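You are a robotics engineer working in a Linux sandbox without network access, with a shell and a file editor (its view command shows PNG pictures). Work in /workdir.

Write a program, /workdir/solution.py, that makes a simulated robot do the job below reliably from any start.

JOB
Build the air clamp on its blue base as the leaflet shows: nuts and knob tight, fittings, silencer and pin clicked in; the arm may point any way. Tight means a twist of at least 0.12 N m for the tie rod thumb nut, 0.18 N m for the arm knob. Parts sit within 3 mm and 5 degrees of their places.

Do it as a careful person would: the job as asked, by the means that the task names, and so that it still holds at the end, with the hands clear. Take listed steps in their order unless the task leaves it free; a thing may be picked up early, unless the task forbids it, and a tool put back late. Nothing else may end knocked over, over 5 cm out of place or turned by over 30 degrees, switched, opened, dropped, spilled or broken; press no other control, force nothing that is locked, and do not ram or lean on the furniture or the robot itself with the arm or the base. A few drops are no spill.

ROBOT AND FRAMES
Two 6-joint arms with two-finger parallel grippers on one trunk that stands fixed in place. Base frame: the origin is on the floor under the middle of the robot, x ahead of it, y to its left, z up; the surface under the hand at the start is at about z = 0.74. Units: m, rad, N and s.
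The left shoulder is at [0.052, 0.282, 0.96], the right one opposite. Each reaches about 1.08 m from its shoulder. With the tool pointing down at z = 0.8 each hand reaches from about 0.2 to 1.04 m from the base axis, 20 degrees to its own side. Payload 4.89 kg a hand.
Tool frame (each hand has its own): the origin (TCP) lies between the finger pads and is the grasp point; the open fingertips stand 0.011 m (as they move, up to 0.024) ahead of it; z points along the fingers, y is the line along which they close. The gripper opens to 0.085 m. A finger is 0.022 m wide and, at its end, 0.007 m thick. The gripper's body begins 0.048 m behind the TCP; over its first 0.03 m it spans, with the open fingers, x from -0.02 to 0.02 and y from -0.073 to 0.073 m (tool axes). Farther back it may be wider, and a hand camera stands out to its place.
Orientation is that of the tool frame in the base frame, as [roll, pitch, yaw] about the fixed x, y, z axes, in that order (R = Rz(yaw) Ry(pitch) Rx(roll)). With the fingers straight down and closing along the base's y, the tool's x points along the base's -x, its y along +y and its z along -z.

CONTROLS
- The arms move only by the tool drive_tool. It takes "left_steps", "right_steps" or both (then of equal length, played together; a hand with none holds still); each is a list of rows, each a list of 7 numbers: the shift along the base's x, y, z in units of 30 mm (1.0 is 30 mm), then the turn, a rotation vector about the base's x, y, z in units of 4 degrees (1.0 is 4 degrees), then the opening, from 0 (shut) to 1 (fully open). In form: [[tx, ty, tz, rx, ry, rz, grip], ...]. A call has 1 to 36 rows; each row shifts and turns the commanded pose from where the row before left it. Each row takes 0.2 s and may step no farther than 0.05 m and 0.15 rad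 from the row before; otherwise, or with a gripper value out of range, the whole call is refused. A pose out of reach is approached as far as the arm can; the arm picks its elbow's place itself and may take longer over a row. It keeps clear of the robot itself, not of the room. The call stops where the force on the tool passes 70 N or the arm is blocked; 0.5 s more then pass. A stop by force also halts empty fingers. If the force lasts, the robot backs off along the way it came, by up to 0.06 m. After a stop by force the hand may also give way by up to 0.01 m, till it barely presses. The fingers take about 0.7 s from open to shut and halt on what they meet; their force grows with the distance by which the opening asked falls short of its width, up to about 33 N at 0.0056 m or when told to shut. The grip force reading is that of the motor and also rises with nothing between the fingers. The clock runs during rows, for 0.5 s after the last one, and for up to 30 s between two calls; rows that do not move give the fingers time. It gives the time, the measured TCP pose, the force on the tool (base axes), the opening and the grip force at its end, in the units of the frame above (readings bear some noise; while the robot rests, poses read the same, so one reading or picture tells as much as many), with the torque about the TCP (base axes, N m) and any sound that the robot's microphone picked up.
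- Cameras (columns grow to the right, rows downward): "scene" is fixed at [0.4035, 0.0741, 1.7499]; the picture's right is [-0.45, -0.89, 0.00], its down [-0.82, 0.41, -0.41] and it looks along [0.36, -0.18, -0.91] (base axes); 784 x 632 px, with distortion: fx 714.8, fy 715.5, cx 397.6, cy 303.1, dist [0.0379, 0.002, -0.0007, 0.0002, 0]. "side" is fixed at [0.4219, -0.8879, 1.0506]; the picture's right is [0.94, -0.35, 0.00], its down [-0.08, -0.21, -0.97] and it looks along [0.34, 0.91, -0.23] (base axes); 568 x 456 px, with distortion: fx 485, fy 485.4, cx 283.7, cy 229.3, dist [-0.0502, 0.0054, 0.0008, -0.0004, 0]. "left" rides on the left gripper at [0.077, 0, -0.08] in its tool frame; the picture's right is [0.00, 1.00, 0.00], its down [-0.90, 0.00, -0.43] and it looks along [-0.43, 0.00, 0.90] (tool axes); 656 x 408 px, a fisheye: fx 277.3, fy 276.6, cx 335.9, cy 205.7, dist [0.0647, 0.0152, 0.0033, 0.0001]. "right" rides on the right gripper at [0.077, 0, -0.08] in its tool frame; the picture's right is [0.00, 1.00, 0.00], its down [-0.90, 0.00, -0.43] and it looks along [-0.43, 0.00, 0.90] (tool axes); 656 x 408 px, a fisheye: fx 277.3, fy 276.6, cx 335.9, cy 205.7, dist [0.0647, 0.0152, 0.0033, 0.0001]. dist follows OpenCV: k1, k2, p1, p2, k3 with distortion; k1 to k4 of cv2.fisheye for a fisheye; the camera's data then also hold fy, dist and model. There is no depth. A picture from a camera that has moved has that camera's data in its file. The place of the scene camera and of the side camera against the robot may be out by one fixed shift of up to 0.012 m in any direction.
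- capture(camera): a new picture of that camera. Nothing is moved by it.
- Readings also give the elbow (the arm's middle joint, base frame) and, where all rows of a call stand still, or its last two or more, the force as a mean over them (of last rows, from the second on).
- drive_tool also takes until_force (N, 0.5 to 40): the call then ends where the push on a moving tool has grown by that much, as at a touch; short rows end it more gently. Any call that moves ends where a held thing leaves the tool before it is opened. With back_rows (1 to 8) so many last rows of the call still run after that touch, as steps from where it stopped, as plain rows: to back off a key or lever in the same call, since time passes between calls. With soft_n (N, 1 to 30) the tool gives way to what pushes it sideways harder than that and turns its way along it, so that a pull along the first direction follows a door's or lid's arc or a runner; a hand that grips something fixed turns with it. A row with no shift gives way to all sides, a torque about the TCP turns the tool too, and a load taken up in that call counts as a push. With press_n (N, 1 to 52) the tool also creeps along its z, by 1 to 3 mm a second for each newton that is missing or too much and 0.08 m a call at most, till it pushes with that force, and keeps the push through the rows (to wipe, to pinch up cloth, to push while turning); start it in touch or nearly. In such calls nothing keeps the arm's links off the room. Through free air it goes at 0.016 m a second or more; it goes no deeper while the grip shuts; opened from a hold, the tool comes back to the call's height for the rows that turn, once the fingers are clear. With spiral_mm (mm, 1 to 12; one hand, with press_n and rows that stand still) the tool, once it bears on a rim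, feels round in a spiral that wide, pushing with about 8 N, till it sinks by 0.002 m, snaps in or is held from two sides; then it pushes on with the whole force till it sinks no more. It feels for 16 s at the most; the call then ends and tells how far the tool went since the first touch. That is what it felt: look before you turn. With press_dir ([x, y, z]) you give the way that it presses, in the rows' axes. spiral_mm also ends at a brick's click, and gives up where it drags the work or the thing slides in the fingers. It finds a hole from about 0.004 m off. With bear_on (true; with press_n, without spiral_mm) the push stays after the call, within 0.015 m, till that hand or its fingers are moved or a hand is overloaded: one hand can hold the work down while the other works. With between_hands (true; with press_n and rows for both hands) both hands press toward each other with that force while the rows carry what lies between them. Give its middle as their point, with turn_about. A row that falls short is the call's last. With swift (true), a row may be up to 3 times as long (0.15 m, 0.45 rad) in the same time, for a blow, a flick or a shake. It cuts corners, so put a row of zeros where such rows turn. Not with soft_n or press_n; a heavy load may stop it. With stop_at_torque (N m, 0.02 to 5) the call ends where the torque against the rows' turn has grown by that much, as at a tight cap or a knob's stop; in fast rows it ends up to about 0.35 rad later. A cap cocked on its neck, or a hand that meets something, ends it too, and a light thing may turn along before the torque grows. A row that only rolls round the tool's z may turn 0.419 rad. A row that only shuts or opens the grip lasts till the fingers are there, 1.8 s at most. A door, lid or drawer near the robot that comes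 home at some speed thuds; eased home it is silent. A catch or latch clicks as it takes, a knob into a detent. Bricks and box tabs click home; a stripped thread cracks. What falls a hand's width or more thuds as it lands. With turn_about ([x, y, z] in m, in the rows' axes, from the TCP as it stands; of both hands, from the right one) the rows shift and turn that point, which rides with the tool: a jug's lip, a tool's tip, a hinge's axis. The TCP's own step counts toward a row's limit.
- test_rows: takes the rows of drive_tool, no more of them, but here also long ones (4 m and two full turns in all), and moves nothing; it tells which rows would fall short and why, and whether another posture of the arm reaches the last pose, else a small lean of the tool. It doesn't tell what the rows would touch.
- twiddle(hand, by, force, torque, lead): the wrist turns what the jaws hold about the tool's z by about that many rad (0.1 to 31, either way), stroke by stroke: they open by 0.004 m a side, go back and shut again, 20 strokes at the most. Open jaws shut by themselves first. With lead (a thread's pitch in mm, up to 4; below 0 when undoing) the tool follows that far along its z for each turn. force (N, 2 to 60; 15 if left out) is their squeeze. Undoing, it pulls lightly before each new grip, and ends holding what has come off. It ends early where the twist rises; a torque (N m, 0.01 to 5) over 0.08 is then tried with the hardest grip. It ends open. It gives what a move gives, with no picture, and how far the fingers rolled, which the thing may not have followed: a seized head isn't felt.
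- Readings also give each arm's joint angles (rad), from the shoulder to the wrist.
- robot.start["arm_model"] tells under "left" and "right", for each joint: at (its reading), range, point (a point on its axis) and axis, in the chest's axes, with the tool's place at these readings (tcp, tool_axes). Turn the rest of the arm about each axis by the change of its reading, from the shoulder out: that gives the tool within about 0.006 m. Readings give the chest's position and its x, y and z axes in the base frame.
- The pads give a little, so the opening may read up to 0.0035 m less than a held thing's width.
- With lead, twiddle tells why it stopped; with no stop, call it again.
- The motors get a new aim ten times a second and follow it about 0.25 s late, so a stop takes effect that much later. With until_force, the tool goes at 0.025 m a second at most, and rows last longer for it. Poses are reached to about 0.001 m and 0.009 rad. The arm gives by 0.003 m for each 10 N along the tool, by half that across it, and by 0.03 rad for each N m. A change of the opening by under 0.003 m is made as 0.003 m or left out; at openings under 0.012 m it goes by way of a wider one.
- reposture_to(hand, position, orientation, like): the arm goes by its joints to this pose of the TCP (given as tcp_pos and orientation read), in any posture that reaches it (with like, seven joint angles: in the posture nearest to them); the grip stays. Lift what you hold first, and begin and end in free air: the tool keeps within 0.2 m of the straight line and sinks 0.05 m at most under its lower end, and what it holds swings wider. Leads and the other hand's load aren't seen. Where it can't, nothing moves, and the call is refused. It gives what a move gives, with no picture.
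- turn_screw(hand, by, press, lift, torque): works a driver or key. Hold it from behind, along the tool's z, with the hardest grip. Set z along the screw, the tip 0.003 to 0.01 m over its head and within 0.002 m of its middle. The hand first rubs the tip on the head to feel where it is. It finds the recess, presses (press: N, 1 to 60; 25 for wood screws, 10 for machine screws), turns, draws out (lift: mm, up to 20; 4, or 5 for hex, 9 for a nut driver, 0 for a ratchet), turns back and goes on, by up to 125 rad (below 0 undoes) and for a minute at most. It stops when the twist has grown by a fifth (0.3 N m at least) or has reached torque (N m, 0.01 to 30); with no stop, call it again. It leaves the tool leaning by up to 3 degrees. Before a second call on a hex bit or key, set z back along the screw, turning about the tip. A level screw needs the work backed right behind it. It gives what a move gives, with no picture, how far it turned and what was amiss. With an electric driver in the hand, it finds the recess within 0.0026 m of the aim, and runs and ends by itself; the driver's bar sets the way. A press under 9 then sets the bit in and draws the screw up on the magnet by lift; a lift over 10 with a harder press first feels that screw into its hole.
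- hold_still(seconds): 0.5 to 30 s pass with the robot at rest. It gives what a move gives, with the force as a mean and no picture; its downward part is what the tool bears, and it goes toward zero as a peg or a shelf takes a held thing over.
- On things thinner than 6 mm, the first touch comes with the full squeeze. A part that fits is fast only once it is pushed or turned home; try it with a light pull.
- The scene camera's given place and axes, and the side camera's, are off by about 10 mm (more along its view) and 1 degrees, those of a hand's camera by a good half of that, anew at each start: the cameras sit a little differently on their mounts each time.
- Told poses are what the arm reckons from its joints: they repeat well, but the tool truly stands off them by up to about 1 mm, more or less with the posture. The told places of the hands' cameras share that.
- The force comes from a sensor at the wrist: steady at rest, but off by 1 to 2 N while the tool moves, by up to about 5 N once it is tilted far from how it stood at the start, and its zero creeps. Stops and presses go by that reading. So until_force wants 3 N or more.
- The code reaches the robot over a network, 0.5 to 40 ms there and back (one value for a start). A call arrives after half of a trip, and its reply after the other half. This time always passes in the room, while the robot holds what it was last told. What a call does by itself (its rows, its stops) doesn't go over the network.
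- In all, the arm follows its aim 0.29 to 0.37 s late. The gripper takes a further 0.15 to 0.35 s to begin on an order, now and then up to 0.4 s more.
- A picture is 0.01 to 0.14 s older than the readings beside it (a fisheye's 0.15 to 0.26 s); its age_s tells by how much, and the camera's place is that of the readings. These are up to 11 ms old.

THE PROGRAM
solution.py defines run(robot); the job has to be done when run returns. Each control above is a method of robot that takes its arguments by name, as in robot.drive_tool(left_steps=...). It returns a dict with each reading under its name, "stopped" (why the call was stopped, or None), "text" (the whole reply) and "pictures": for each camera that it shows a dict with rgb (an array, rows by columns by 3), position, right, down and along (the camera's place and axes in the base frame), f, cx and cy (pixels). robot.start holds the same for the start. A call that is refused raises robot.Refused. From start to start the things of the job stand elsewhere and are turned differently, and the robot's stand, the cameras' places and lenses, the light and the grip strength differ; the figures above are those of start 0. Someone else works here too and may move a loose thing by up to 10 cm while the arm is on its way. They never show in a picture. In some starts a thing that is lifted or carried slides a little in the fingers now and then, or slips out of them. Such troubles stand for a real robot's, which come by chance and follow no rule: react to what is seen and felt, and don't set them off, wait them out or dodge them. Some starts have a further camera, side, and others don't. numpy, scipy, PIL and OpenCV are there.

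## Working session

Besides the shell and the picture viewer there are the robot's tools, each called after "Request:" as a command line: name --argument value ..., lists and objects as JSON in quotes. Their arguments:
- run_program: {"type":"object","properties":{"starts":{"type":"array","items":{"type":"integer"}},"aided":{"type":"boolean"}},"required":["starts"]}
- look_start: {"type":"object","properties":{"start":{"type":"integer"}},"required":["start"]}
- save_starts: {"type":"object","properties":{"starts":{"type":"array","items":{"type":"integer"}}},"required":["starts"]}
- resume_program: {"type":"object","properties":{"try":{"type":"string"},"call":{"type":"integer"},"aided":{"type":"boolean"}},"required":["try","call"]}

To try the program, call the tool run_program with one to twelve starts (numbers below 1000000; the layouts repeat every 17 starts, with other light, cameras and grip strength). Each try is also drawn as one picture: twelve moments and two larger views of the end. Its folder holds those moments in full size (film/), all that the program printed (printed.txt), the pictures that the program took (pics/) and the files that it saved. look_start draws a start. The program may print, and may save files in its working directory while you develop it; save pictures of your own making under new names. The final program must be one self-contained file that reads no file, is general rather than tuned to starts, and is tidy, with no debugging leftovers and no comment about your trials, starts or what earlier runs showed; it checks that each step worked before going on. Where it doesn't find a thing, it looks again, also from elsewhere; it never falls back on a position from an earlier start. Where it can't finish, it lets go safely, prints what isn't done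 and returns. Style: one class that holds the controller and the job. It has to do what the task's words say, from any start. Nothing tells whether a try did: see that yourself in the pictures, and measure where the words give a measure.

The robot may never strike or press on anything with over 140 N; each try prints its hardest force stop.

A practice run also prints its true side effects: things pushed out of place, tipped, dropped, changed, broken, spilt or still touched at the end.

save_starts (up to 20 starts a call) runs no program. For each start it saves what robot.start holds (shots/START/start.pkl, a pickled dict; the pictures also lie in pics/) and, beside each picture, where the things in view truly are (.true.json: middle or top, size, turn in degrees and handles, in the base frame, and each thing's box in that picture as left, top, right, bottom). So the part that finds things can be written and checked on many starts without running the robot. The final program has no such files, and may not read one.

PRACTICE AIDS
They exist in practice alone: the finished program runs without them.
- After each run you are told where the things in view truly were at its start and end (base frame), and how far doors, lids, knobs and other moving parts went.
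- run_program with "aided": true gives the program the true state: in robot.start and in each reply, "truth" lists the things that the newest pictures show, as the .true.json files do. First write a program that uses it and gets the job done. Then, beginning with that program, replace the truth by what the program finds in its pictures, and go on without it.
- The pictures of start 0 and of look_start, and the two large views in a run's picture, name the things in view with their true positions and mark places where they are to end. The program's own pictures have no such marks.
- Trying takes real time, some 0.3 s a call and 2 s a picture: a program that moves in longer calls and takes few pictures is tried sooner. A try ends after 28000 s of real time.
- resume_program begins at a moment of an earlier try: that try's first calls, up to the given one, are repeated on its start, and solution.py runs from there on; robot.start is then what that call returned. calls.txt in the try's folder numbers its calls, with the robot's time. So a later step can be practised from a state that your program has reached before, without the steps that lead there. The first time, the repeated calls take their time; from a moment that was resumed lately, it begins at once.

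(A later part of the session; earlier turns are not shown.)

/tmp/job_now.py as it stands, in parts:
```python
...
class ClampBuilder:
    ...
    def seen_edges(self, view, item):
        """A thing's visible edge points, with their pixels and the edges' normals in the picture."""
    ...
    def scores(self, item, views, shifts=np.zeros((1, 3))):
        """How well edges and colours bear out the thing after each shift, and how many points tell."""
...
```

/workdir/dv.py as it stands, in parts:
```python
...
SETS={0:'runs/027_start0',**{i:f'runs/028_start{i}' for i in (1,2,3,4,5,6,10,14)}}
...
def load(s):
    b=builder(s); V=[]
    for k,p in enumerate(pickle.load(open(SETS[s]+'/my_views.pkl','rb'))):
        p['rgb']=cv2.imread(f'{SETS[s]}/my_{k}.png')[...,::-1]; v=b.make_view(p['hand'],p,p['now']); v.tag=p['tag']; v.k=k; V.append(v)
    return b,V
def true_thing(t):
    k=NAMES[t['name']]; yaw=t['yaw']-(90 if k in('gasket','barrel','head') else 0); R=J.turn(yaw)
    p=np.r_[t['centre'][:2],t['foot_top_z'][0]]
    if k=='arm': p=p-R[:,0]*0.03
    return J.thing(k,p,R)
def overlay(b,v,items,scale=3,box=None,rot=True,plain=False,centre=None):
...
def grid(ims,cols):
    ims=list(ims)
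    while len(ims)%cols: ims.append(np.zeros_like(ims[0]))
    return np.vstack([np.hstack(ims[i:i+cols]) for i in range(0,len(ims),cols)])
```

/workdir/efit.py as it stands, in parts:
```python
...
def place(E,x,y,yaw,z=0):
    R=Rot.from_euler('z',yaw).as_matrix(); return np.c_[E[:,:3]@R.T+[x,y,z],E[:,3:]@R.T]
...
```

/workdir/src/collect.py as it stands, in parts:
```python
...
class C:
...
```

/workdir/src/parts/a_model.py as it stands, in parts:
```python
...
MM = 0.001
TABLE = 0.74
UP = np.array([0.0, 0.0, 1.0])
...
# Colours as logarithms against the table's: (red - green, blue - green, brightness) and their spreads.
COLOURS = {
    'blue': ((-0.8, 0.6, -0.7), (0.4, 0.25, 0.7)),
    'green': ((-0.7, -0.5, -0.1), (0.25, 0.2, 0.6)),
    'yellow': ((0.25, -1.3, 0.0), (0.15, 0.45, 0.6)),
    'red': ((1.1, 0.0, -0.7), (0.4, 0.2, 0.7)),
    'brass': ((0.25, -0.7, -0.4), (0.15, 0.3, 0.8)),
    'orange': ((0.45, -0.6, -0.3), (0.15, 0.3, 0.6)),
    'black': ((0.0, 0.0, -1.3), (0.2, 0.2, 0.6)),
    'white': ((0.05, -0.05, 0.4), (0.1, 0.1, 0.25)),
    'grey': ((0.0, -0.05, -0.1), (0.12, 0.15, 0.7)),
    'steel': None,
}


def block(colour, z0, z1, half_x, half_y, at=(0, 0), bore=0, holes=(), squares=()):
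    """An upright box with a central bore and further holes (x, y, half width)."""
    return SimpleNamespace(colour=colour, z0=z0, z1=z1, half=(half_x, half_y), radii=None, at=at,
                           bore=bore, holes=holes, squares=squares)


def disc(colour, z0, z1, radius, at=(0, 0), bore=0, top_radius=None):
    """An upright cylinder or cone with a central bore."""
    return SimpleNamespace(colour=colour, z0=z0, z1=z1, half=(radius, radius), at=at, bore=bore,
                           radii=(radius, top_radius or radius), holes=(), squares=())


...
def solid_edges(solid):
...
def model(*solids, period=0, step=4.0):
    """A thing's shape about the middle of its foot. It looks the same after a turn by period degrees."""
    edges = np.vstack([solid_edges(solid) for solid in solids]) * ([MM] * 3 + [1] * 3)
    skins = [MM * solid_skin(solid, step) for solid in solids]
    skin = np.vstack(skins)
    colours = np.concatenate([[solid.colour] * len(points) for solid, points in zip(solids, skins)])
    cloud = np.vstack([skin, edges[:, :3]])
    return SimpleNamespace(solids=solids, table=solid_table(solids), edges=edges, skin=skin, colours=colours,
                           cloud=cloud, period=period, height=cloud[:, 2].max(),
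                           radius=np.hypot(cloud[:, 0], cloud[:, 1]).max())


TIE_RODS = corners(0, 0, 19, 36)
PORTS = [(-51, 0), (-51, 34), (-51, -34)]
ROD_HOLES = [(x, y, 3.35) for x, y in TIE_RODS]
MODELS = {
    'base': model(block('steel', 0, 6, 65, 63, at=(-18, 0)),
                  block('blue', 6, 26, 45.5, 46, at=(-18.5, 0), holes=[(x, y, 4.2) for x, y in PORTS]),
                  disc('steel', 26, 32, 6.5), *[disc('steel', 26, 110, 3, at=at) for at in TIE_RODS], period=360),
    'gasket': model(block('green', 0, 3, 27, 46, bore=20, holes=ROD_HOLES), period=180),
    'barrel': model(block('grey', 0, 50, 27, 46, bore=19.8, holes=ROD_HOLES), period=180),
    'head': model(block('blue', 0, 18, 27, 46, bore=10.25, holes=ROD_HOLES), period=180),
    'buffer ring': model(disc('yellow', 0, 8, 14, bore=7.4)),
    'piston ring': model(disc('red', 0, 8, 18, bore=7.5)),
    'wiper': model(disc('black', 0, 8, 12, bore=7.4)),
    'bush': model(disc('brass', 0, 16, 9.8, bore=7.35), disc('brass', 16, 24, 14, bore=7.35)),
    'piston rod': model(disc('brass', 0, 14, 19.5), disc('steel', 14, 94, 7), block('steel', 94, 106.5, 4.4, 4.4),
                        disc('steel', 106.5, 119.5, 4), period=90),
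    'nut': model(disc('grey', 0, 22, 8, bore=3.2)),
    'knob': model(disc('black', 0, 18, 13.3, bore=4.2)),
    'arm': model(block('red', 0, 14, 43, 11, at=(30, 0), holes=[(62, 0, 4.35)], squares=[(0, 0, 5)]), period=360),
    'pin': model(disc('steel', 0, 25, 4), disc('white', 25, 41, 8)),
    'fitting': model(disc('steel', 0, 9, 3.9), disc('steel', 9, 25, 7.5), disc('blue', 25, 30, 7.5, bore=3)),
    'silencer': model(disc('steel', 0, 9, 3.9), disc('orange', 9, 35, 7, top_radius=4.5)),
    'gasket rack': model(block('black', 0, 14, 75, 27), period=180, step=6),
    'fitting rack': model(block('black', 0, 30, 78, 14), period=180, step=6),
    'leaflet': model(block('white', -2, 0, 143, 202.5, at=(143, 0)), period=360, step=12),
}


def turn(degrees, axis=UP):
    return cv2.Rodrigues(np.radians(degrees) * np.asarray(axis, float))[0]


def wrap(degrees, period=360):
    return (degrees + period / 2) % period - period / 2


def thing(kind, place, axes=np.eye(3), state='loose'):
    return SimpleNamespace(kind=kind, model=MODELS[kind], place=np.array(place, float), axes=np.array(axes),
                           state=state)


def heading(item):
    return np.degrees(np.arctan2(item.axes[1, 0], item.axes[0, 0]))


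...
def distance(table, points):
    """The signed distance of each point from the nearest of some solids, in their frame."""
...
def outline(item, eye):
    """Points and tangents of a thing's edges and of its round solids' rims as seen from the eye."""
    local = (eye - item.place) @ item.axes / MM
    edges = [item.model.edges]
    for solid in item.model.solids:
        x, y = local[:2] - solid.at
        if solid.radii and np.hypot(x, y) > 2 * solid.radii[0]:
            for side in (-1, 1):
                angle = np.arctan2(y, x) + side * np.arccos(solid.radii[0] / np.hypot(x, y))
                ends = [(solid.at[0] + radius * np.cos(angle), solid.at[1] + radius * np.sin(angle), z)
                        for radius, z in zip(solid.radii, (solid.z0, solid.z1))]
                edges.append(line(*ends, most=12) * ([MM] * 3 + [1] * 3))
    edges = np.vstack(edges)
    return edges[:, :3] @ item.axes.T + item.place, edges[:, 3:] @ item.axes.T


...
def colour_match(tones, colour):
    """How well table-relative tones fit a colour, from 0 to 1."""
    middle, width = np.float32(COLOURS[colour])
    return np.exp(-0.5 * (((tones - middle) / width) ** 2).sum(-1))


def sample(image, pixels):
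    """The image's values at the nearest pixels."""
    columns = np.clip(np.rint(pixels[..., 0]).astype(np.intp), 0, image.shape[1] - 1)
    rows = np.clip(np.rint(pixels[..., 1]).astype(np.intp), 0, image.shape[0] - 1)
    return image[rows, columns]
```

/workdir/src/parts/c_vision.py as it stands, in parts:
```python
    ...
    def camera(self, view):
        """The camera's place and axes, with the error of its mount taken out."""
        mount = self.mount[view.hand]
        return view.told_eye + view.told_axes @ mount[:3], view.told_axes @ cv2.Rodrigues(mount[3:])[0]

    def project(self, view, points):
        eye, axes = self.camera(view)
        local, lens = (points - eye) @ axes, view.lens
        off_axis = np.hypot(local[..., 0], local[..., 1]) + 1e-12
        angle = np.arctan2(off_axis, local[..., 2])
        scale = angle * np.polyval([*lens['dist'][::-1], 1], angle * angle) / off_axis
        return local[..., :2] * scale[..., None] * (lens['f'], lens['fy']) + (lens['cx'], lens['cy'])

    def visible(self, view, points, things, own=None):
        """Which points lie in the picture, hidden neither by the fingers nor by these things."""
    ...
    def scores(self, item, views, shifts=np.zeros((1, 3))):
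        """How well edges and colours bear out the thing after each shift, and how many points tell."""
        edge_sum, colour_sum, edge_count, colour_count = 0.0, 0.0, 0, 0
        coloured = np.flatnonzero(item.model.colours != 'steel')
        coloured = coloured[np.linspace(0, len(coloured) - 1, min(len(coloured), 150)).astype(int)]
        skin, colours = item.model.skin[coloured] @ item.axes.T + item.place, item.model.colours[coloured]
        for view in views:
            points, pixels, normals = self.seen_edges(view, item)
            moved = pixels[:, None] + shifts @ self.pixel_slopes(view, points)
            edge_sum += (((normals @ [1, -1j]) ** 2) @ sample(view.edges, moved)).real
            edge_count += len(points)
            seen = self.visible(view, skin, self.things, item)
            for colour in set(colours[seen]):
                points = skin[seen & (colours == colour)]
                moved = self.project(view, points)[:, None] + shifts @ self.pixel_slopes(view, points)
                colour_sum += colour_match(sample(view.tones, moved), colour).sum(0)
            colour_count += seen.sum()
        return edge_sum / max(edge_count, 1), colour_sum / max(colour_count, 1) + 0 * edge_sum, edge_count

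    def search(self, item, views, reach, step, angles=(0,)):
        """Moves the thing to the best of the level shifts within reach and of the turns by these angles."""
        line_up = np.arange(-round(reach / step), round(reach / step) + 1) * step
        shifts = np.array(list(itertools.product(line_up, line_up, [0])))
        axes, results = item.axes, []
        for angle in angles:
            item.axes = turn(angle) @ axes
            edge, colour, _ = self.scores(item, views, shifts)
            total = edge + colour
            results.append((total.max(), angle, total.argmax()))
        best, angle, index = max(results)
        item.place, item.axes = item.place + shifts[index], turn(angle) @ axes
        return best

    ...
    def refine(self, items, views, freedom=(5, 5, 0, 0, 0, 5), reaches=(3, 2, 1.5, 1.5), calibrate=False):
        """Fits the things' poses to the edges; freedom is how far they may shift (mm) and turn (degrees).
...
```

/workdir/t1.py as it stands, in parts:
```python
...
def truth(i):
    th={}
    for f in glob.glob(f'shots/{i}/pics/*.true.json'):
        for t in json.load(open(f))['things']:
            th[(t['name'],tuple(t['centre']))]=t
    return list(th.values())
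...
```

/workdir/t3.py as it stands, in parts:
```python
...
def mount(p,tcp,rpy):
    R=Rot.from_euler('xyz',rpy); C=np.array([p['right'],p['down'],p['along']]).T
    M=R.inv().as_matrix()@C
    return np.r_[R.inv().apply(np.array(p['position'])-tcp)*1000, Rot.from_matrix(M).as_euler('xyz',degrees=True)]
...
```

```bash
cd /workdir; python3 - <<'E'
import re
p='src/parts/a_model.py'; s=open(p).read()
a=s.index("MODELS = {"); b=s.index("def turn(")
s=s[:a]+'''MODELS = {
    'base': model(block('mirror', 0, 10, 59, 64, at=(-15, 0)),
                  block('blue', 10, 25.8, 45.5, 46, at=(-18.7, 0), holes=[(x, y, 4.1) for x, y in PORTS]),
                  disc('steel', 26, 32, 6.2), *[disc('mirror', 26, 111, 3, at=at) for at in TIE_RODS], period=360),
    'gasket': model(block('green', 0, 3, 27, 45.9, bore=20.2, holes=ROD_HOLES), period=180),
    'barrel': model(block('grey', 0, 50, 27, 45.9, bore=19.8, holes=ROD_HOLES), period=180),
    'head': model(block('blue', 0, 17.8, 26.9, 45.9, bore=10.2, holes=ROD_HOLES), period=180),
    'buffer ring': model(disc('yellow', 0, 7.7, 13.8, bore=7.35)),
    'piston ring': model(disc('red', 0, 7.7, 17.9, bore=7.45)),
    'wiper': model(disc('black', 0, 7.4, 11.9, bore=7.3)),
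    'bush': model(disc('brass', 0, 17, 9.8, bore=7.3), disc('brass', 17, 23.7, 14, bore=7.3)),
    'piston rod': model(disc('brass', 0, 13.7, 19.3), disc('steel', 14, 94, 6.9),
                        disc('mirror', 94, 106.5, 5.5), disc('steel', 106.5, 119, 3.9)),
    'nut': model(disc('grey', 0, 21.8, 7.75, bore=3.05)),
    'knob': model(disc('black', 0, 5.7, 8.6, bore=4.1), disc('black', 5.7, 17.7, 13.3, bore=4.1)),
    'arm': model(block('red', 0, 13.8, 42.8, 10.85, at=(29, 0), holes=[(61, 0, 4.15)], squares=[(0, 0, 4.65)]),
                 period=360),
    'pin': model(disc('mirror', 0, 25, 4), disc('white', 25, 41, 8)),
    'fitting': model(disc('mirror', 0, 9, 3.9), disc('steel', 9, 25, 7.5), disc('blue', 25, 30, 7.5, bore=3)),
    'silencer': model(disc('mirror', 0, 9, 3.9), disc('orange', 9, 35, 7, top_radius=4.5)),
    'gasket rack': model(block('black', 0, 14, 75, 27), period=180, step=6),
    'fitting rack': model(block('black', 0, 30, 78, 14), period=180, step=6),
    'leaflet': model(block('white', -2, 0, 143, 202.5, at=(143, 0)), period=360, step=12),
}


'''+s[b:]
s=s.replace("ROD_HOLES = [(x, y, 3.35)","ROD_HOLES = [(x, y, 3.25)")
s=s.replace("""    edges = np.vstack([solid_edges(solid) for solid in solids]) * ([MM] * 3 + [1] * 3)
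""","""    edges = np.vstack([solid_edges(solid) for solid in solids if solid.colour != 'mirror']) * ([MM] * 3 + [1] * 3)
""").replace("cloud = np.vstack([skin, edges[:, :3]])","cloud = np.vstack([skin] + [MM * solid_edges(solid)[:, :3] for solid in solids])")
s=s.replace("    'steel': None,\n","").replace("if solid.radii and np.hypot(x, y) > 2","if solid.radii and solid.colour != 'mirror' and np.hypot(x, y) > 2")
open(p,'w').write(s)
p='src/parts/c_vision.py'; s=open(p).read()
s=s.replace("item.model.colours != 'steel'","np.isin(item.model.colours, list(COLOURS))")
s=s.replace('''angles=(0,)):
        """Moves the thing to the best of the level shifts within reach and of the turns by these angles."""''','''angles=(0,), rises=(0,)):
        """Moves the thing to the best of the level shifts within reach, the rises and the turns by these angles."""''').replace("line_up, line_up, [0])","line_up, line_up, rises)")
open(p,'w').write(s)
E
cat > src/parts/d_find.py <<'E'
    def calibrate(self, base, views):
        """Fits both cameras' mounts and the base's pose to views from all round the base."""
        def in_camera(view, point):
            eye, axes = self.camera(view)
            return (point - eye) @ axes

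        def misses(unknown):
            self.mount = {'left': unknown[:6], 'right': unknown[6:12]}
            seen = np.array([in_camera(view, np.r_[unknown[12:], TABLE]) for view in views]) - marks
            return np.r_[np.ravel(seen * (1, 1, 0.4)) / MM, unknown[:12] / 0.01]

        for reach, step in ((0.018, 0.002), (0.004, 0.001)):
            marks = []
            for view in views:
                self.things = [thing('base', base.place, base.axes)]
                self.search(self.things[0], [view], reach, step, rises=np.linspace(-reach, reach, 9))
                marks.append(in_camera(view, self.things[0].place))
            first = np.r_[self.mount['left'], self.mount['right'], base.place[:2]]
            best = least_squares(misses, first, loss='cauchy', x_scale=MM).x
            misses(best)
            base.place[:2] = best[12:]
        self.things = [base]
        self.search(base, views, 0.001, 0.001, np.arange(-6, 7, 1.5))
        self.refine([base], views, reaches=(4, 3, 2, 1.5, 1.5), calibrate=True)

E
cat > u2.py <<'E'
from dv import *
out={}; BA=pickle.load(open('ba.pkl','rb')); C={}
for s in SETS:
    b,V=load(s); t0=time.time()
    base=J.thing('base',BA[s][1][0][0].round(2)); W=[v for v in V if v.tag=='cal']
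    b.calibrate(base,W)
    print(s,base.place*1000,round(J.heading(base),2),'L',(b.mount['left']-BA[s][0]['left'])*1000,'R',(b.mount['right']-BA[s][0]['right'])*1000,round(b.misfit,3),round(time.time()-t0,1))
    T=[true_thing(t) for t in truth(s)]; b.things=[base]+T; P=np.array([t.place for t in T])
    b.refine(T,V,reaches=(3,)); b.refine(b.things,V,reaches=(2,1.5,1.5),calibrate=True); e=(np.array([t.place for t in T])-P)[:,:2]*1000
    print('   ',base.place*1000,round(J.heading(base),2),'L',(b.mount['left']-BA[s][0]['left'])*1000,'R',(b.mount['right']-BA[s][0]['right'])*1000,round(b.misfit,3),e.mean(0),e.std(0),round(time.time()-t0,1))
    out[s]=(b.mount,[(t.kind,t.place,t.axes) for t in b.things])
    for t in b.things:
        m=np.isin(t.model.colours,list(J.COLOURS)); P=t.model.skin[m][::3]@t.axes.T+t.place
        for v in V:
            if np.linalg.norm(b.camera(v)[0]-t.place)<0.36:
                q=b.visible(v,P,b.things,t); C.setdefault(t.kind,[]).append(J.sample(v.tones,b.project(v,P[q])))
pickle.dump(out,open('cal_all.pkl','wb'))
for k,c in C.items():
    c=np.vstack(c); print(k,*[np.percentile(c[:,i],[5,25,50,75,95]).round(2) for i in range(3)])
E
python3 u2.py
```

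```text
0 [863.9   -60.046 740.   ] -0.46 L [-0.488  0.779 -0.457  2.414  0.77   6.636] R [ 1.398 -0.453 -0.66  -2.695 -8.033 10.069] 0.274 2.2
    [863.992 -59.862 740.   ] 0.05 L [ 0.075  0.036 -0.422 -0.432 -0.309  0.282] R [ 0.11   0.499 -0.273  1.381 -0.399  0.655] 0.272 [-0.212  0.48 ] [0.474 0.321] 10.6
1 [864.139  40.127 740.   ] 0.52 L [ -0.413   1.759   0.134   6.857   3.571 -11.281] R [-0.078 -0.461 -0.707 -3.022  1.707 -7.009] 0.296 2.3
    [864.109  40.022 740.   ] 0.01 L [-0.066  0.159 -0.465 -0.029  0.196  0.937] R [ 0.141  0.536 -0.249  1.352 -0.305 -0.096] 0.3 [0.037 0.269] [0.444 0.327] 10.3
2 [ 863.381 -110.943  740.   ] -0.54 L [-0.5    0.701 -0.635  1.94   0.724  8.71 ] R [ 0.458  0.909 -0.509  2.776 -3.79   9.08 ] 0.292 2.1
    [ 863.562 -110.718  740.   ] -0.04 L [ 0.406  0.322 -0.342  0.769 -1.132  0.044] R [ 0.356  0.316 -0.73   0.164 -1.046 -0.995] 0.29 [-0.499 -0.203] [0.363 0.423] 9.8
3 [863.642  39.917 740.   ] -0.63 L [ 0.903  1.729 -0.975  5.909 -5.832  8.575] R [-1.085  0.853 -0.761  2.826  2.408 13.862] 0.324 2.5
    [863.564  40.079 740.   ] -0.0 L [ 0.014  0.747 -0.191  2.355 -0.127  0.732] R [-0.053  0.469 -0.271  1.702  0.085  2.049] 0.339 [-0.342  0.305] [0.303 0.314] 10.5
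4 [863.977 -60.672 740.   ] -0.81 L [-0.53  -0.357 -0.593 -1.83   0.066 10.941] R [-1.259  2.958  0.528 13.309  2.118 16.661] 0.358 2.8
    [863.891 -60.423 740.   ] -0.14 L [-0.171  0.853 -0.173  2.754  0.248  0.798] R [ 0.132  0.115 -0.45   0.028 -0.659  0.858] 0.344 [0.09 0.2 ] [0.728 0.437] 10.4
5 [ 864.077 -160.408  740.   ] 0.17 L [ 0.387 -1.113 -0.55  -5.251 -1.394 -2.545] R [ 0.     0.419 -0.867  0.587  0.338 -2.063] 0.248 2.7
    [ 864.121 -160.523  740.   ] -0.04 L [ 0.001  0.455 -0.318  1.105 -0.001  1.335] R [ 0.075  0.284 -0.483  0.406 -0.382  0.968] 0.308 [ 0.116 -0.793] [0.301 0.43 ] 10.7
6 [ 864.019 -160.463  740.   ] -0.9 L [ 1.672 -0.493 -0.49  -2.512 -9.28  13.546] R [-0.505  0.204  0.245  3.251 -0.775 16.687] 0.373 2.3
    [ 864.147 -160.043  740.   ] -0.25 L [ 0.692 -0.125 -0.664 -1.572 -3.409  3.911] R [-0.784 -1.564 -0.146 -4.569  3.328  5.694] 0.482 [0.425 0.586] [1.27  0.563] 8.8
10 [863.971 -10.478 740.   ] -0.01 L [-0.524  0.024 -0.545 -0.495  2.132 -0.769] R [ 0.195  0.274 -0.58   0.074 -0.864  0.334] 0.238 2.1
    [863.999 -10.458 740.   ] -0.04 L [-0.197  0.351 -0.427  0.549  0.903  0.513] R [ 0.079  0.379 -0.337  0.911 -0.329  0.365] 0.25 [-0.208 -0.028] [0.294 0.275] 8.5
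14 [864.149 -59.806 740.   ] 0.29 L [ 0.587  0.104 -0.512 -0.488 -1.833 -5.329] R [-1.945 -0.41  -1.413 -3.152  9.387 -2.863] 0.282 2.1
    [864.119 -59.89  740.   ] -0.0 L [-0.152  0.428 -0.397  0.87   0.561  0.065] R [ 0.03   0.303 -0.315  0.499 -0.144  0.295] 0.293 [0.254 0.148] [0.386 0.357] 9.3
base [-0.72 -0.64 -0.57 -0.43 -0.16] [0.2  0.43 0.5  0.52 0.55] [-0.91 -0.77 -0.69 -0.62 -0.42]
gasket [-0.57 -0.55 -0.51 -0.46 -0.31] [-0.42 -0.4  -0.38 -0.34 -0.24] [-0.71 -0.39 -0.32 -0.27 -0.2 ]
buffer ring [0.1  0.14 0.16 0.18 0.2 ] [-1.5  -1.21 -0.93 -0.67 -0.39] [-0.8  -0.41 -0.23 -0.11  0.03]
barrel [-0.03 -0.02 -0.01 -0.    0.01] [-0.05 -0.03 -0.02 -0.01  0.01] [-0.58 -0.35 -0.18  0.01  0.28]
piston rod [0.03 0.09 0.14 0.16 0.18] [-0.6  -0.53 -0.44 -0.23 -0.06] [-1.19 -0.78 -0.59 -0.35  0.02]
piston ring [0.17 0.35 0.52 0.58 0.66] [-0.14 -0.1  -0.08 -0.05 -0.01] [-1.14 -0.71 -0.6  -0.51 -0.32]
head [-0.7  -0.6  -0.48 -0.33 -0.12] [0.19 0.38 0.47 0.51 0.54] [-1.14 -0.78 -0.61 -0.4  -0.14]
bush [0.05 0.09 0.13 0.16 0.18] [-0.57 -0.51 -0.41 -0.22 -0.11] [-1.01 -0.75 -0.59 -0.41 -0.15]
wiper [-0.01  0.    0.01  0.02  0.04] [-0.06 -0.03 -0.01  0.    0.02] [-1.43 -1.17 -0.95 -0.68 -0.37]
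arm [0.07 0.53 0.77 0.94 1.07] [-0.13 -0.08 -0.05 -0.03 -0.01] [-1.48 -1.06 -0.73 -0.41  0.21]
nut [-0.03 -0.01 -0.01  0.    0.01] [-0.11 -0.08 -0.05 -0.03 -0.01] [-0.7  -0.54 -0.42 -0.28 -0.07]
knob [-0.02 -0.    0.01  0.02  0.04] [-0.05 -0.02 -0.01  0.01  0.02] [-1.46 -1.23 -1.02 -0.75 -0.44]
```

```bash
cd /workdir; python3 - <<'E'
p='src/parts/a_model.py'; s=open(p).read()
a=s.index("COLOURS = {"); b=s.index("def block(")
s=s[:a]+'''COLOURS = {
    'blue': ((-0.55, 0.47, -0.65), (0.25, 0.16, 0.55)),
    'green': ((-0.5, -0.38, -0.33), (0.17, 0.14, 0.45)),
    'yellow': ((0.16, -1.1, -0.2), (0.12, 0.38, 0.45)),
    'red': ((0.7, -0.07, -0.7), (0.3, 0.11, 0.6)),
    'brass': ((0.135, -0.44, -0.55), (0.09, 0.18, 0.55)),
    'orange': ((0.33, -0.45, -0.35), (0.11, 0.18, 0.45)),
    'black': ((0.01, -0.01, -1.15), (0.09, 0.09, 0.42)),
    'white': ((0.03, -0.03, 0.35), (0.07, 0.07, 0.2)),
    'grey': ((-0.01, -0.04, -0.25), (0.06, 0.07, 0.45)),
}


'''+s[b:]
s=s.replace("at=(29, 0), holes=[(61, 0, 4.15)], squares=[(0, 0, 4.65)]),\n                 period=360)","holes=[(32, 0, 4.15)], squares=[(-29, 0, 4.65)]), period=360)")
s=s.replace('''

def turn(''','''
# What gives a thing away from above: a colour at a height, between two radii (mm).
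SIGNS = {
    'base': ('blue', 26, 0, 55), 'leaflet': ('white', 60, 0, 60), 'gasket': ('green', 3, 20, 40),
    'head': ('blue', 18, 10, 40), 'arm': ('red', 14, 14, 44), 'buffer ring': ('yellow', 8, 7, 14),
    'piston ring': ('red', 8, 7, 18), 'silencer': ('orange', 28, 0, 6), 'fitting': ('blue', 30, 0, 8),
    'piston rod': ('brass', 14, 7, 19), 'bush': ('brass', 24, 7, 14), 'barrel': ('black', 50, 0, 19),
    'knob': ('black', 18, 0, 13), 'wiper': ('black', 7, 0, 12), 'pin': ('white', 41, 0, 8),
    'nut': ('black', 22, 0, 3),
}
WORK_AREA = np.array([[0.5, -0.68], [1.16, 0.62]])


def turn(''',1)
open(p,'w').write(s)
s=open('dv.py').read().replace("    if k=='arm': p=p-R[:,0]*0.03\n",""); open('dv.py','w').write(s)
E
cat >> src/parts/d_find.py <<'E'
    # ---------------------------------------------------------------- finding things

    def nearest_views(self, item, views, count):
        """The views that show most of a thing from closest by."""
        points = item.model.skin[::1 + len(item.model.skin) // 30] @ item.axes.T + item.place
        worth = [self.visible(view, points, ()).mean() / np.linalg.norm(points.mean(0) - view.told_eye) ** 2
                 for view in views]
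        return [views[index] for index in np.argsort(worth)[::-1][:count] if worth[index] > 0]

    def seeds(self, sign, foot, views, area, count):
        """The places where a map of the table, made from the views at the sign's height, shows it best."""
        colour, height, inner, outer = sign
        cell = 2 * MM
        xs, ys = (np.arange(low, high, 5 * cell) for low, high in area.T)
        coarse = np.stack(np.meshgrid(xs, ys, [foot + height * MM], indexing='ij'), -1).reshape(-1, 3)
        total, weights = 0, 1e-9
        for view in views:
            rays = self.camera(view)[0] - coarse
            length = np.linalg.norm(rays, axis=1)
            weight = (np.maximum(rays[:, 2], 0) / length) ** 6 / length ** 4
            close = length < 0.6
            weight[close] *= self.visible(view, coarse[close], ())
            layers = np.c_[self.project(view, coarse), weight * close].reshape(len(xs), len(ys), 3)
            layers = cv2.resize(layers.astype(np.float32), None, fx=5, fy=5)
            total += colour_match(cv2.remap(view.tones, layers[..., :2], None, cv2.INTER_LINEAR), colour) * layers[..., 2]
            weights += layers[..., 2]
        span = np.arange(-(outer + 6) // 2, (outer + 6) // 2 + 1) * 2.0
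        radius = np.hypot(*np.meshgrid(span, span))
        inside = (radius >= inner) & (radius <= outer)
        around = ~inside & (radius <= outer + 6)
        fit = cv2.filter2D(total / (weights + 1), -1, inside / inside.sum() - 0.7 * around / around.sum())
        peaks = np.argwhere((fit == cv2.dilate(fit, np.ones((outer // 2 + 5,) * 2))) & (fit > 0.04))
        peaks = peaks[np.argsort(-fit[tuple(peaks.T)])]
        places = np.c_[area[0] + (peaks - 2) * cell, np.full(len(peaks), foot)]
        return [place for place in places if self.gap(place[None] + height * MM * UP, self.things) > -MM][:count]

    @staticmethod
    def gap(points, things):
        """The least distance of some points from some things, taken without their bores."""
        filled = np.r_[np.ones(7), 0]
        return min([distance(other.model.table * filled, (points - other.place) @ other.axes).min()
                    for other in things], default=1.0)

    def borne_out(self, item, views):
        """How well the views bear out a thing: under 1 is too little."""
        edge, colour, count = self.scores(item, views)
        return float(min(edge[0] / 0.45, colour[0] / 0.3) * (1 + edge[0] + colour[0]) / 1.75) if count >= 12 else 0.0

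    def find(self, kind, views, count=1, foot=TABLE, area=WORK_AREA):
        """Finds up to count further things of a kind that stand at this level, and adds them to the things."""
        candidates = []
        for place in self.seeds(SIGNS[kind], foot, views, area, 3 * count + 5):
            item = thing(kind, place)
            near = self.nearest_views(item, views, 5)
            if not near:
                continue
            if item.model.period:
                self.search(item, near[:2], 0.012, 0.002, np.arange(0, item.model.period, 5))
            self.search(item, near, 0.005, 0.001, (-3, 0, 3) if item.model.period else (0,))
            self.refine([item], near, reaches=(2, 1.5))
            candidates.append((self.borne_out(item, near), item))
        found = []
        self.trace = sorted([round(c[0], 2) for c in candidates])[::-1]
        for worth, item in sorted(candidates, key=lambda candidate: -candidate[0]):
            body = item.model.skin @ item.axes.T + item.place
            if worth >= 1 and len(found) < count and self.gap(body[body[:, 2] > foot + 2 * MM], self.things) > -2 * MM:
                found.append(item)
                self.things.append(item)
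        return found

E
cat > u5.py <<'E'
from dv import *
BA=pickle.load(open('ba.pkl','rb')); ims=[]; OUT={}
for s in eval(sys.argv[1]):
    b,V=load(s); t0=time.time()
    p=b.seeds(J.SIGNS['base'],.74,[v for v in V if v.tag=='survey'],J.WORK_AREA,3)
    base=J.thing('base',p[0]+[.0187,0,0]); b.things=[base]
    W=[v for v in V if len(b.seen_edges(v,base)[0])>90 and np.linalg.norm(v.told_eye-base.place)<0.4]
    b.calibrate(base,W)
    print(s,len(W),p[0]*1000,base.place*1000,round(J.heading(base),2),'L',(b.mount['left']-BA[s][0]['left'])*1000,'R',(b.mount['right']-BA[s][0]['right'])*1000,round(b.misfit,3),round(time.time()-t0,1))
    T=[true_thing(t) for t in truth(s)]
    for kind,n,foot in (('gasket',2,.754),('head',1,.74),('arm',1,.74),('buffer ring',2,.74),('piston ring',1,.74),('silencer',1,.761),('fitting',2,.761),('piston rod',1,.74),('bush',1,.74),('barrel',1,.74),('knob',1,.74),('wiper',1,.74),('pin',1,.74),('nut',4,.74)):
        t0=time.time(); F=b.find(kind,V,n,foot); E=[]
        for f in F:
            c=[t for t in T if t.kind==kind]
            if c:
                t=min(c,key=lambda t:np.linalg.norm(t.place-f.place)); E.append(f'{np.linalg.norm(t.place-f.place)*1000:.1f}'+(f'/{J.wrap(J.heading(f)-J.heading(t),f.model.period):.1f}' if f.model.period else ''))
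            else: E.append(str(f.place[:2].round(3)))
        print('   ',kind,'' if len(F)==n else 'MISSING',*E,b.trace[:n+2],round(time.time()-t0,1))
    OUT[s]=(b.mount,[(t.kind,t.place,t.axes) for t in b.things])
    pickle.dump(OUT[s],open(f'/tmp/found{s}.pkl','wb'))
E
python3 u5.py "(1,6)"
```

```text
1 22 [842.  36. 740.] [864.118  40.03  740.   ] 0.08 L [-0.524  0.408 -0.249  0.614  2.144 -0.762] R [ 0.642  0.312 -0.696  0.31  -2.207 -1.951] 0.304 3.8
    gasket  0.2/0.1 0.3/0.0 [2.92, 2.86, 0.4, 0.22] 7.5
    head  1.0/0.4 [2.91, 0.34, 0.08] 2.8
    arm  0.1/0.5 [2.23, 0.27, 0.26] 3.6
    buffer ring  0.5 0.3 [2.83, 2.77, 0.41, 0.21] 1.3
    piston ring  0.6 [2.82, 0.11, 0.08] 1.2
    silencer  [ 0.724 -0.291] [1.77, 0.16, 0.14] 1.4
    fitting MISSING [0.75, 0.73, 0.6, 0.23] 2.0
    piston rod  0.9 [1.89, 0.36, 0.28] 1.7
    bush  0.5 [2.47, 0.38, 0.37] 1.6
    barrel  0.8/0.1 [2.3, 0.34, 0.24] 6.7
    knob  0.9 [2.58, 1.12, 0.85] 1.6
    wiper  0.8 [2.65, 0.94, 0.92] 1.8
    pin  [ 0.71  -0.402] [1.77, 0.32, 0.24] 1.8
    nut MISSING [0.28, 0.24, 0.18, 0.15, 0.11, 0.08] 2.2
6 21 [ 844. -158.  740.] [ 864.022 -160.266  740.   ] -0.17 L [ 0.521 -0.065 -0.88  -0.694 -4.784 13.458] R [-0.932 -1.274 -0.184 -3.547  4.255  1.689] 0.347 3.8
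    gasket  1.8/-0.9 2.2/-1.7 [2.07, 1.9, 0.4, 0.21] 7.6
    head  2.2/-0.9 [2.54, 0.34, 0.26] 3.1
    arm  0.5/0.4 [2.08, 0.48, 0.3] 5.5
    buffer ring  2.2 0.2 [2.75, 1.12, 0.36, 0.19] 1.4
    piston ring  1.7 [2.17, 0.13, 0.11] 1.7
    silencer  [ 0.724 -0.49 ] [1.92, 0.12, 0.08] 1.4
    fitting MISSING [0.74, 0.66, 0.44, 0.17] 1.7
    piston rod  1.1 [1.83, 0.37, 0.21] 1.7
    bush  0.1 [2.39, 0.6, 0.34] 1.6
    barrel  0.9/0.4 [1.93, 0.25, 0.16] 5.7
    knob  0.6 [2.37, 0.83, 0.67] 1.7
    wiper  0.6 [2.03, 0.82, 0.63] 1.6
    pin  [ 1.048 -0.339] [1.36, 0.58, 0.51] 1.6
    nut MISSING [0.55, 0.41, 0.36, 0.27, 0.16, 0.16] 2.2
```

```bash
cd /workdir; cat > u6.py <<'E'
from dv import *
s=int(sys.argv[1]); b,V=load(s); b.mount,T=pickle.load(open(f'/tmp/found{s}.pkl','rb')); b.things=[J.thing(*t) for t in T]
sil=[t for t in b.things if t.kind=='silencer'][0]; pin=[t for t in b.things if t.kind=='pin'][0]
F=[J.thing('fitting',sil.place+[0,0.04*k,0]) for k in (1,2)]; b.things+=F
rack=J.thing('fitting rack',[sil.place[0],sil.place[1]+.06,.74],J.turn(90))
G=[t for t in b.things if t.kind=='gasket']; gr=J.thing('gasket rack',np.r_[(G[0].place+G[1].place)[:2]/2,.74])
ims=[]
for t,sc in ((sil,6),(F[0],6),(pin,5),(rack,1.6),(gr,1.6)):
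    ims+=[overlay(b,v,[t],sc,(325,325)) for v in b.nearest_views(t,V,6)]
cv2.imwrite('v/a.png',grid(ims,6))
E
python3 u6.py 1
cat > u7.py <<'E'
from dv import *
s=int(sys.argv[1]); b,V=load(s); b.mount,T=pickle.load(open(f'/tmp/found{s}.pkl','rb')); b.things=[J.thing(*t) for t in T]
for v in V:
    t=J.thing(*T[0]); b.things[0]=t
    if len(b.seen_edges(v,t)[0])>60:
        b.refine([t],[v],(9,9,9,0,0,9),(4,3,2,1.5)); print(v.k,(t.place-T[0][1])*1000,round(J.heading(t),2),round(b.misfit,2),round(np.linalg.norm(v.told_eye-t.place),2),v.lens['age_s'])
E
python3 u7.py 6
```

```text
1 [ 1.616 -2.57  -2.23 ] -0.76 0.29 0.63 0.215
2 [-3.729 -2.82  -1.807] -0.86 0.1 0.51 0.208
3 [-2.254 -1.743 -0.85 ] -0.8 0.13 0.41 0.201
4 [-1.72   1.249 -0.46 ] -0.57 0.17 0.37 0.215
8 [0.67  0.743 1.086] -0.84 0.17 0.27 0.229
9 [0.161 0.289 1.178] -0.77 0.23 0.26 0.224
10 [0.327 1.286 0.161] -0.77 0.22 0.26 0.209
11 [ 0.537  0.977 -0.204] -0.77 0.23 0.26 0.227
12 [ 0.092 -0.461 -0.243] -0.74 0.2 0.3 0.23
13 [ 0.368 -0.072  0.101] -0.91 0.16 0.27 0.225
14 [ 0.362 -0.394 -0.476] -0.88 0.2 0.26 0.22
15 [1.149 1.156 0.647] -0.74 0.14 0.27 0.215
16 [ 0.705  1.25  -1.193] -0.13 0.14 0.49 0.213
17 [ 0.664  1.119 -0.967] 0.02 0.19 0.4 0.239
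18 [ 0.295 -0.082 -0.976] -0.15 0.23 0.34 0.232
19 [ 0.632 -0.558 -0.944] -0.11 0.19 0.35 0.235
20 [-0.131  0.309  0.054] 0.03 0.24 0.31 0.216
21 [-0.032  0.12  -0.268] -0.1 0.27 0.3 0.229
22 [ 0.256 -0.157  0.34 ] 0.07 0.25 0.36 0.232
24 [-0.473  0.036 -0.011] -0.02 0.17 0.27 0.231
25 [-0.016 -0.339  0.096] -0.08 0.16 0.24 0.217
26 [-0.343  0.147 -0.697] -0.15 0.24 0.25 0.222
27 [ 0.316  0.051 -0.742] -0.03 0.21 0.26 0.237
28 [-0.121  0.118  0.519] -0.15 0.22 0.25 0.24
29 [ 0.079 -0.019 -0.382] 0.06 0.23 0.25 0.235
30 [-0.076 -0.114  0.371] 0.06 0.16 0.24 0.226
31 [-0.254 -0.139  0.208] -0.04 0.14 0.27 0.219
```

View /workdir/v/a.png

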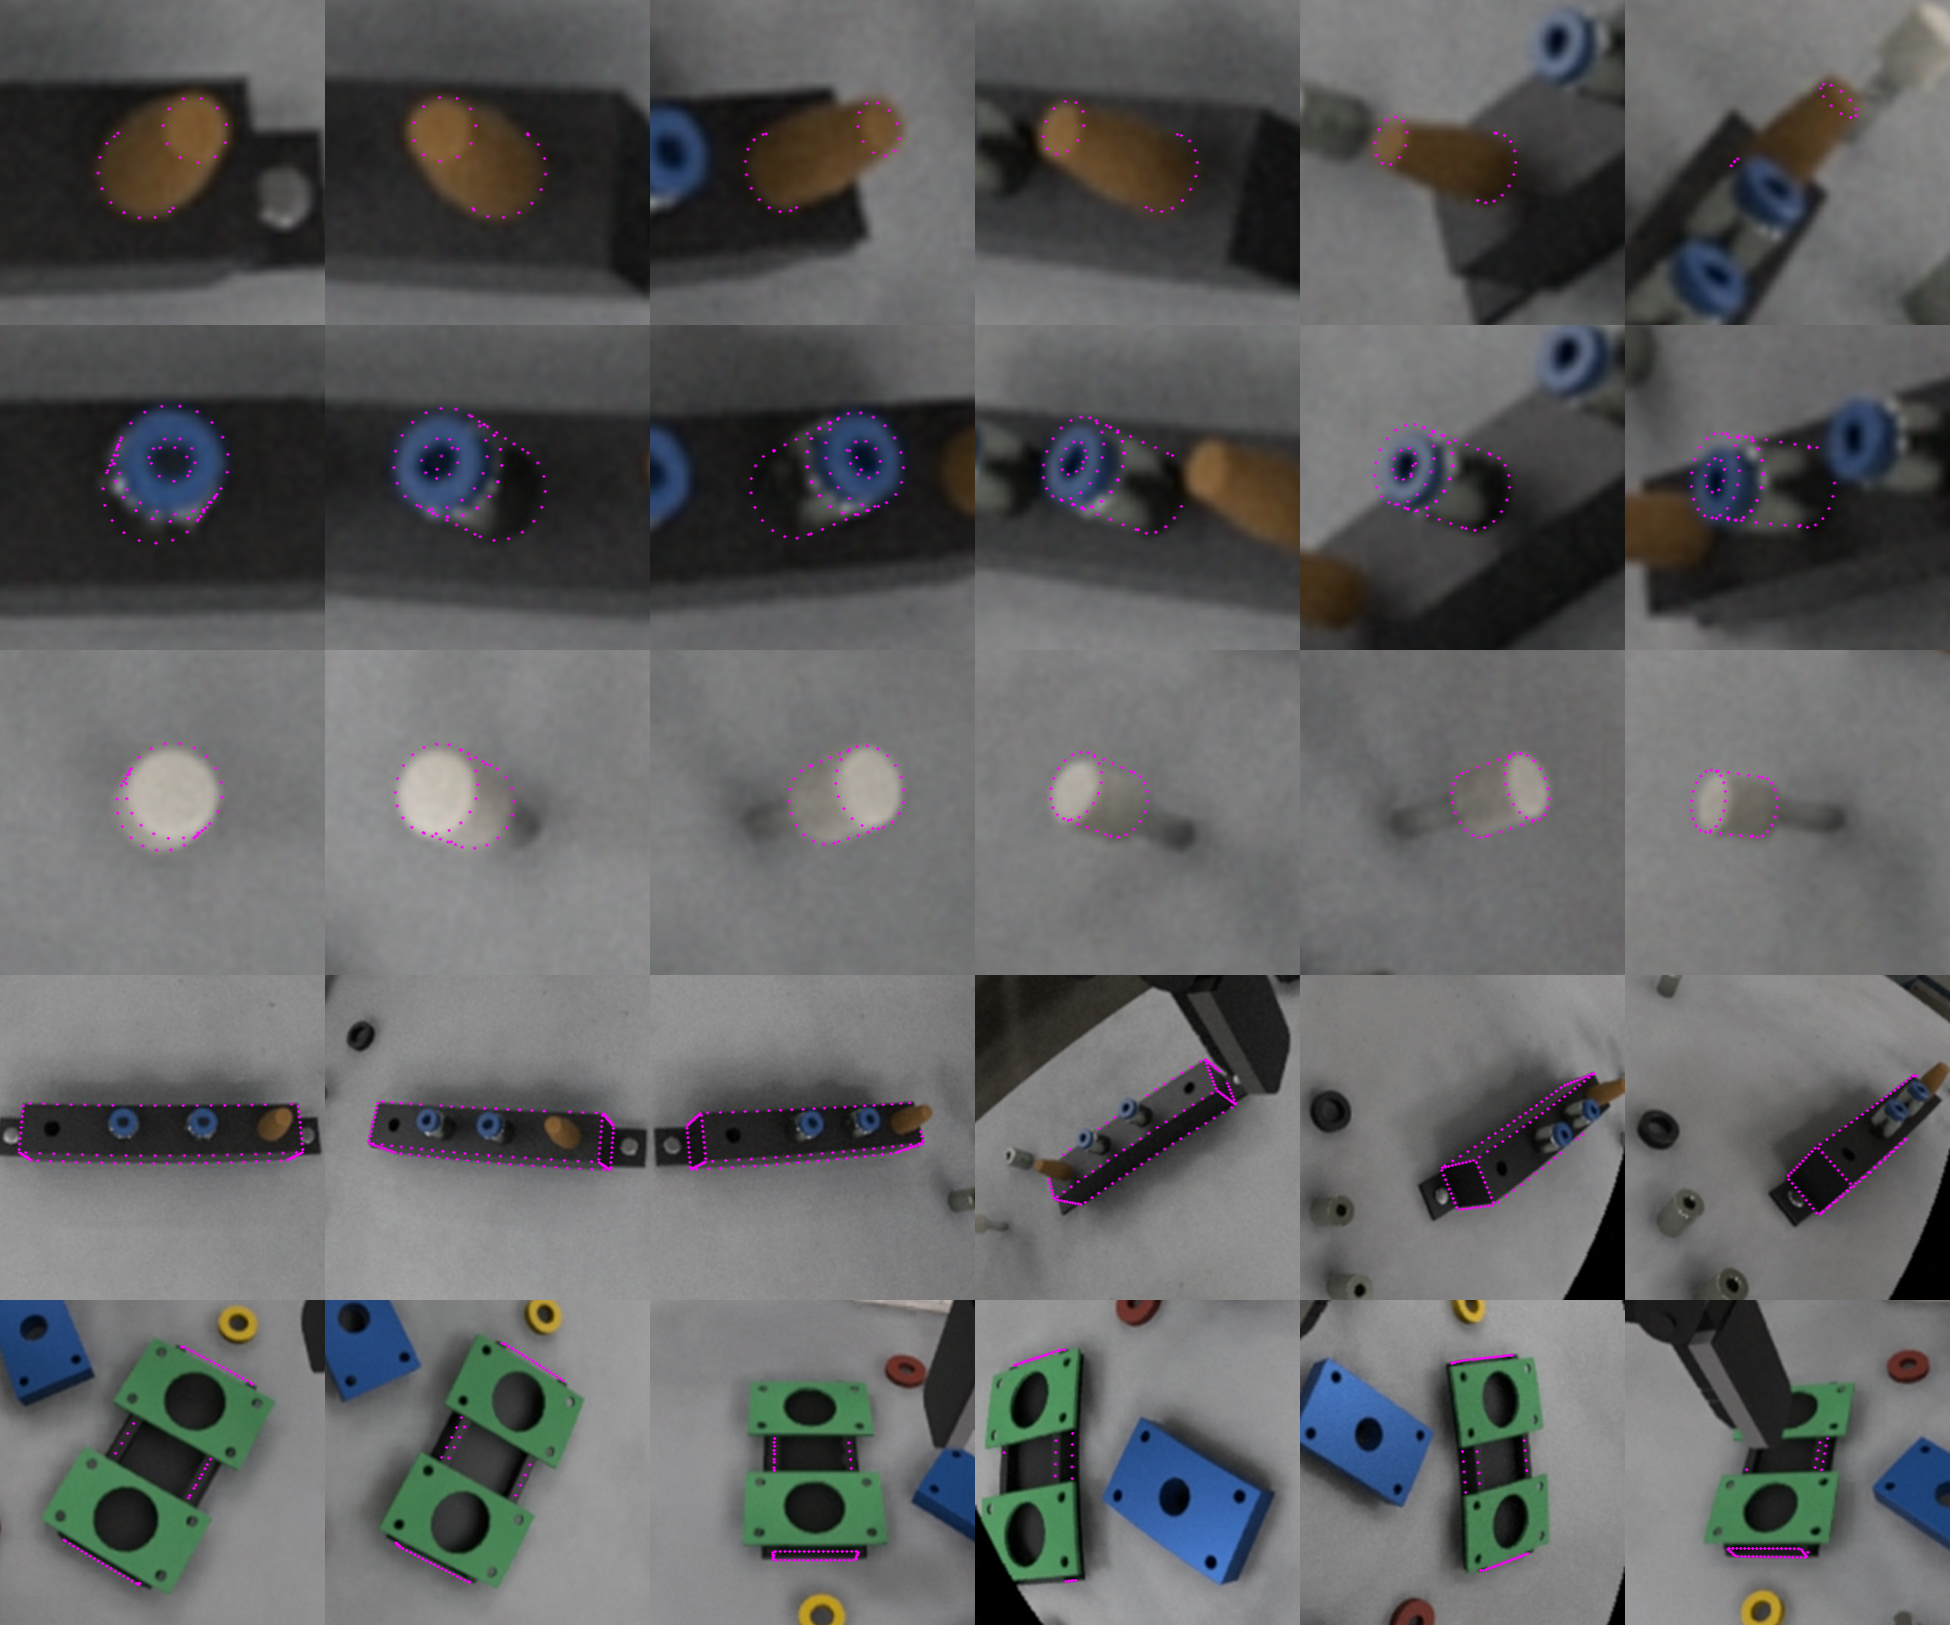

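```bash
cd /workdir; cat > u7.py <<'E'
from dv import *
s=6; b,V=load(s); b.mount,T=pickle.load(open(f'/tmp/found{s}.pkl','rb')); base=J.thing(*T[0]); b.things=[base]
print(b.mount)
W=[v for v in V if len(b.seen_edges(v,base)[0])>60 and np.linalg.norm(v.told_eye-base.place)<0.55]
for i in range(8):
    b.refine([base],W,reaches=(4,),calibrate=True); print(b.mount['left']*1000,b.mount['right']*1000,J.heading(base),b.misfit)
for v in W:
    t=J.thing('base',base.place,base.axes); b.things[0]=t
    b.refine([t],[v],(9,9,9,0,0,9),(4,3,2,1.5)); print(v.k,(t.place-base.place)*1000,round(J.heading(t),2),round(b.misfit,2),end=' | ')
E
python3 u7.py 6
```

```text
{'left': array([-0.001, -0.004, -0.002, -0.009,  0.003,  0.014]), 'right': array([ 0.002, -0.003,  0.009, -0.004,  0.007,  0.002])}
[ -1.874  -5.118  -2.048 -11.909   5.911   7.803] [ 2.254 -3.745  9.21  -6.112  8.228  2.354] -0.07637057050850543 0.458761357256255
[ -1.965  -5.708  -1.745 -14.335   6.226   5.133] [ 2.253 -3.795  9.236 -6.337  8.261  2.395] -0.06899462307228678 0.43302128386634325
[ -1.972  -5.709  -1.696 -14.375   6.177   5.022] [ 2.248 -3.793  9.244 -6.325  8.281  2.397] -0.06173706419997728 0.4324199561053884
[ -1.986  -5.708  -1.669 -14.383   6.174   4.988] [ 2.25  -3.788  9.241 -6.306  8.276  2.394] -0.06092002297362267 0.43384830060320234
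[ -1.977  -5.722  -1.671 -14.43    6.146   5.008] [ 2.252 -3.794  9.241 -6.325  8.271  2.392] -0.06119206705690366 0.4323847915815942
[ -1.987  -5.715  -1.673 -14.413   6.181   4.992] [ 2.251 -3.793  9.241 -6.32   8.274  2.395] -0.06262552382704395 0.4342740795404558
[ -1.975  -5.715  -1.673 -14.396   6.145   4.999] [ 2.251 -3.793  9.242 -6.321  8.274  2.392] -0.06069879789889757 0.43180471046473035
[ -1.979  -5.718  -1.67  -14.415   6.15    4.984] [ 2.251 -3.794  9.241 -6.325  8.272  2.393] -0.06202450838052246 0.4327489083015471
2 [ 0.075 -1.395 -0.95 ] -0.43 0.11 | 3 [ 0.038 -0.528 -0.122] -0.36 0.14 | 4 [-0.005  0.907  0.248] -0.03 0.2 | 8 [0.501 0.921 0.088] -0.3 0.18 | 9 [0.156 0.92  0.367] -0.16 0.22 | 10 [ 0.2    0.919 -0.312] -0.19 0.22 | 11 [ 0.844  0.483 -0.482] -0.2 0.22 | 12 [ 0.549  0.103 -0.122] -0.17 0.2 | 13 [ 1.013  0.203 -0.091] -0.38 0.18 | 14 [ 0.97   0.408 -1.288] -0.36 0.2 | 15 [ 1.218  1.308 -0.34 ] -0.19 0.14 | 16 [ 0.433  0.803 -0.692] -0.09 0.15 | 17 [ 0.458  0.829 -0.613] 0.07 0.19 | 18 [ 0.193 -0.237 -0.802] -0.12 0.24 | 19 [ 0.606 -0.658 -0.944] -0.11 0.19 | 20 [-0.277  0.074 -0.029] 0.04 0.22 | 21 [-0.202 -0.106 -0.32 ] -0.09 0.28 | 22 [ 0.047 -0.372  0.27 ] 0.06 0.24 | 24 [-0.531 -0.22  -0.295] -0.02 0.17 | 25 [-0.108 -0.541 -0.115] -0.07 0.16 | 26 [-0.396  0.02  -0.874] -0.12 0.23 | 27 [ 0.322 -0.129 -0.899] -0.02 0.21 | 28 [-0.16  -0.082  0.288] -0.14 0.2 | 29 [ 0.071 -0.267 -0.562] 0.1 0.22 | 30 [-0.142 -0.334  0.169] 0.07 0.16 | 31 [-0.296 -0.359 -0.033] -0.05 0.15 | 
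```

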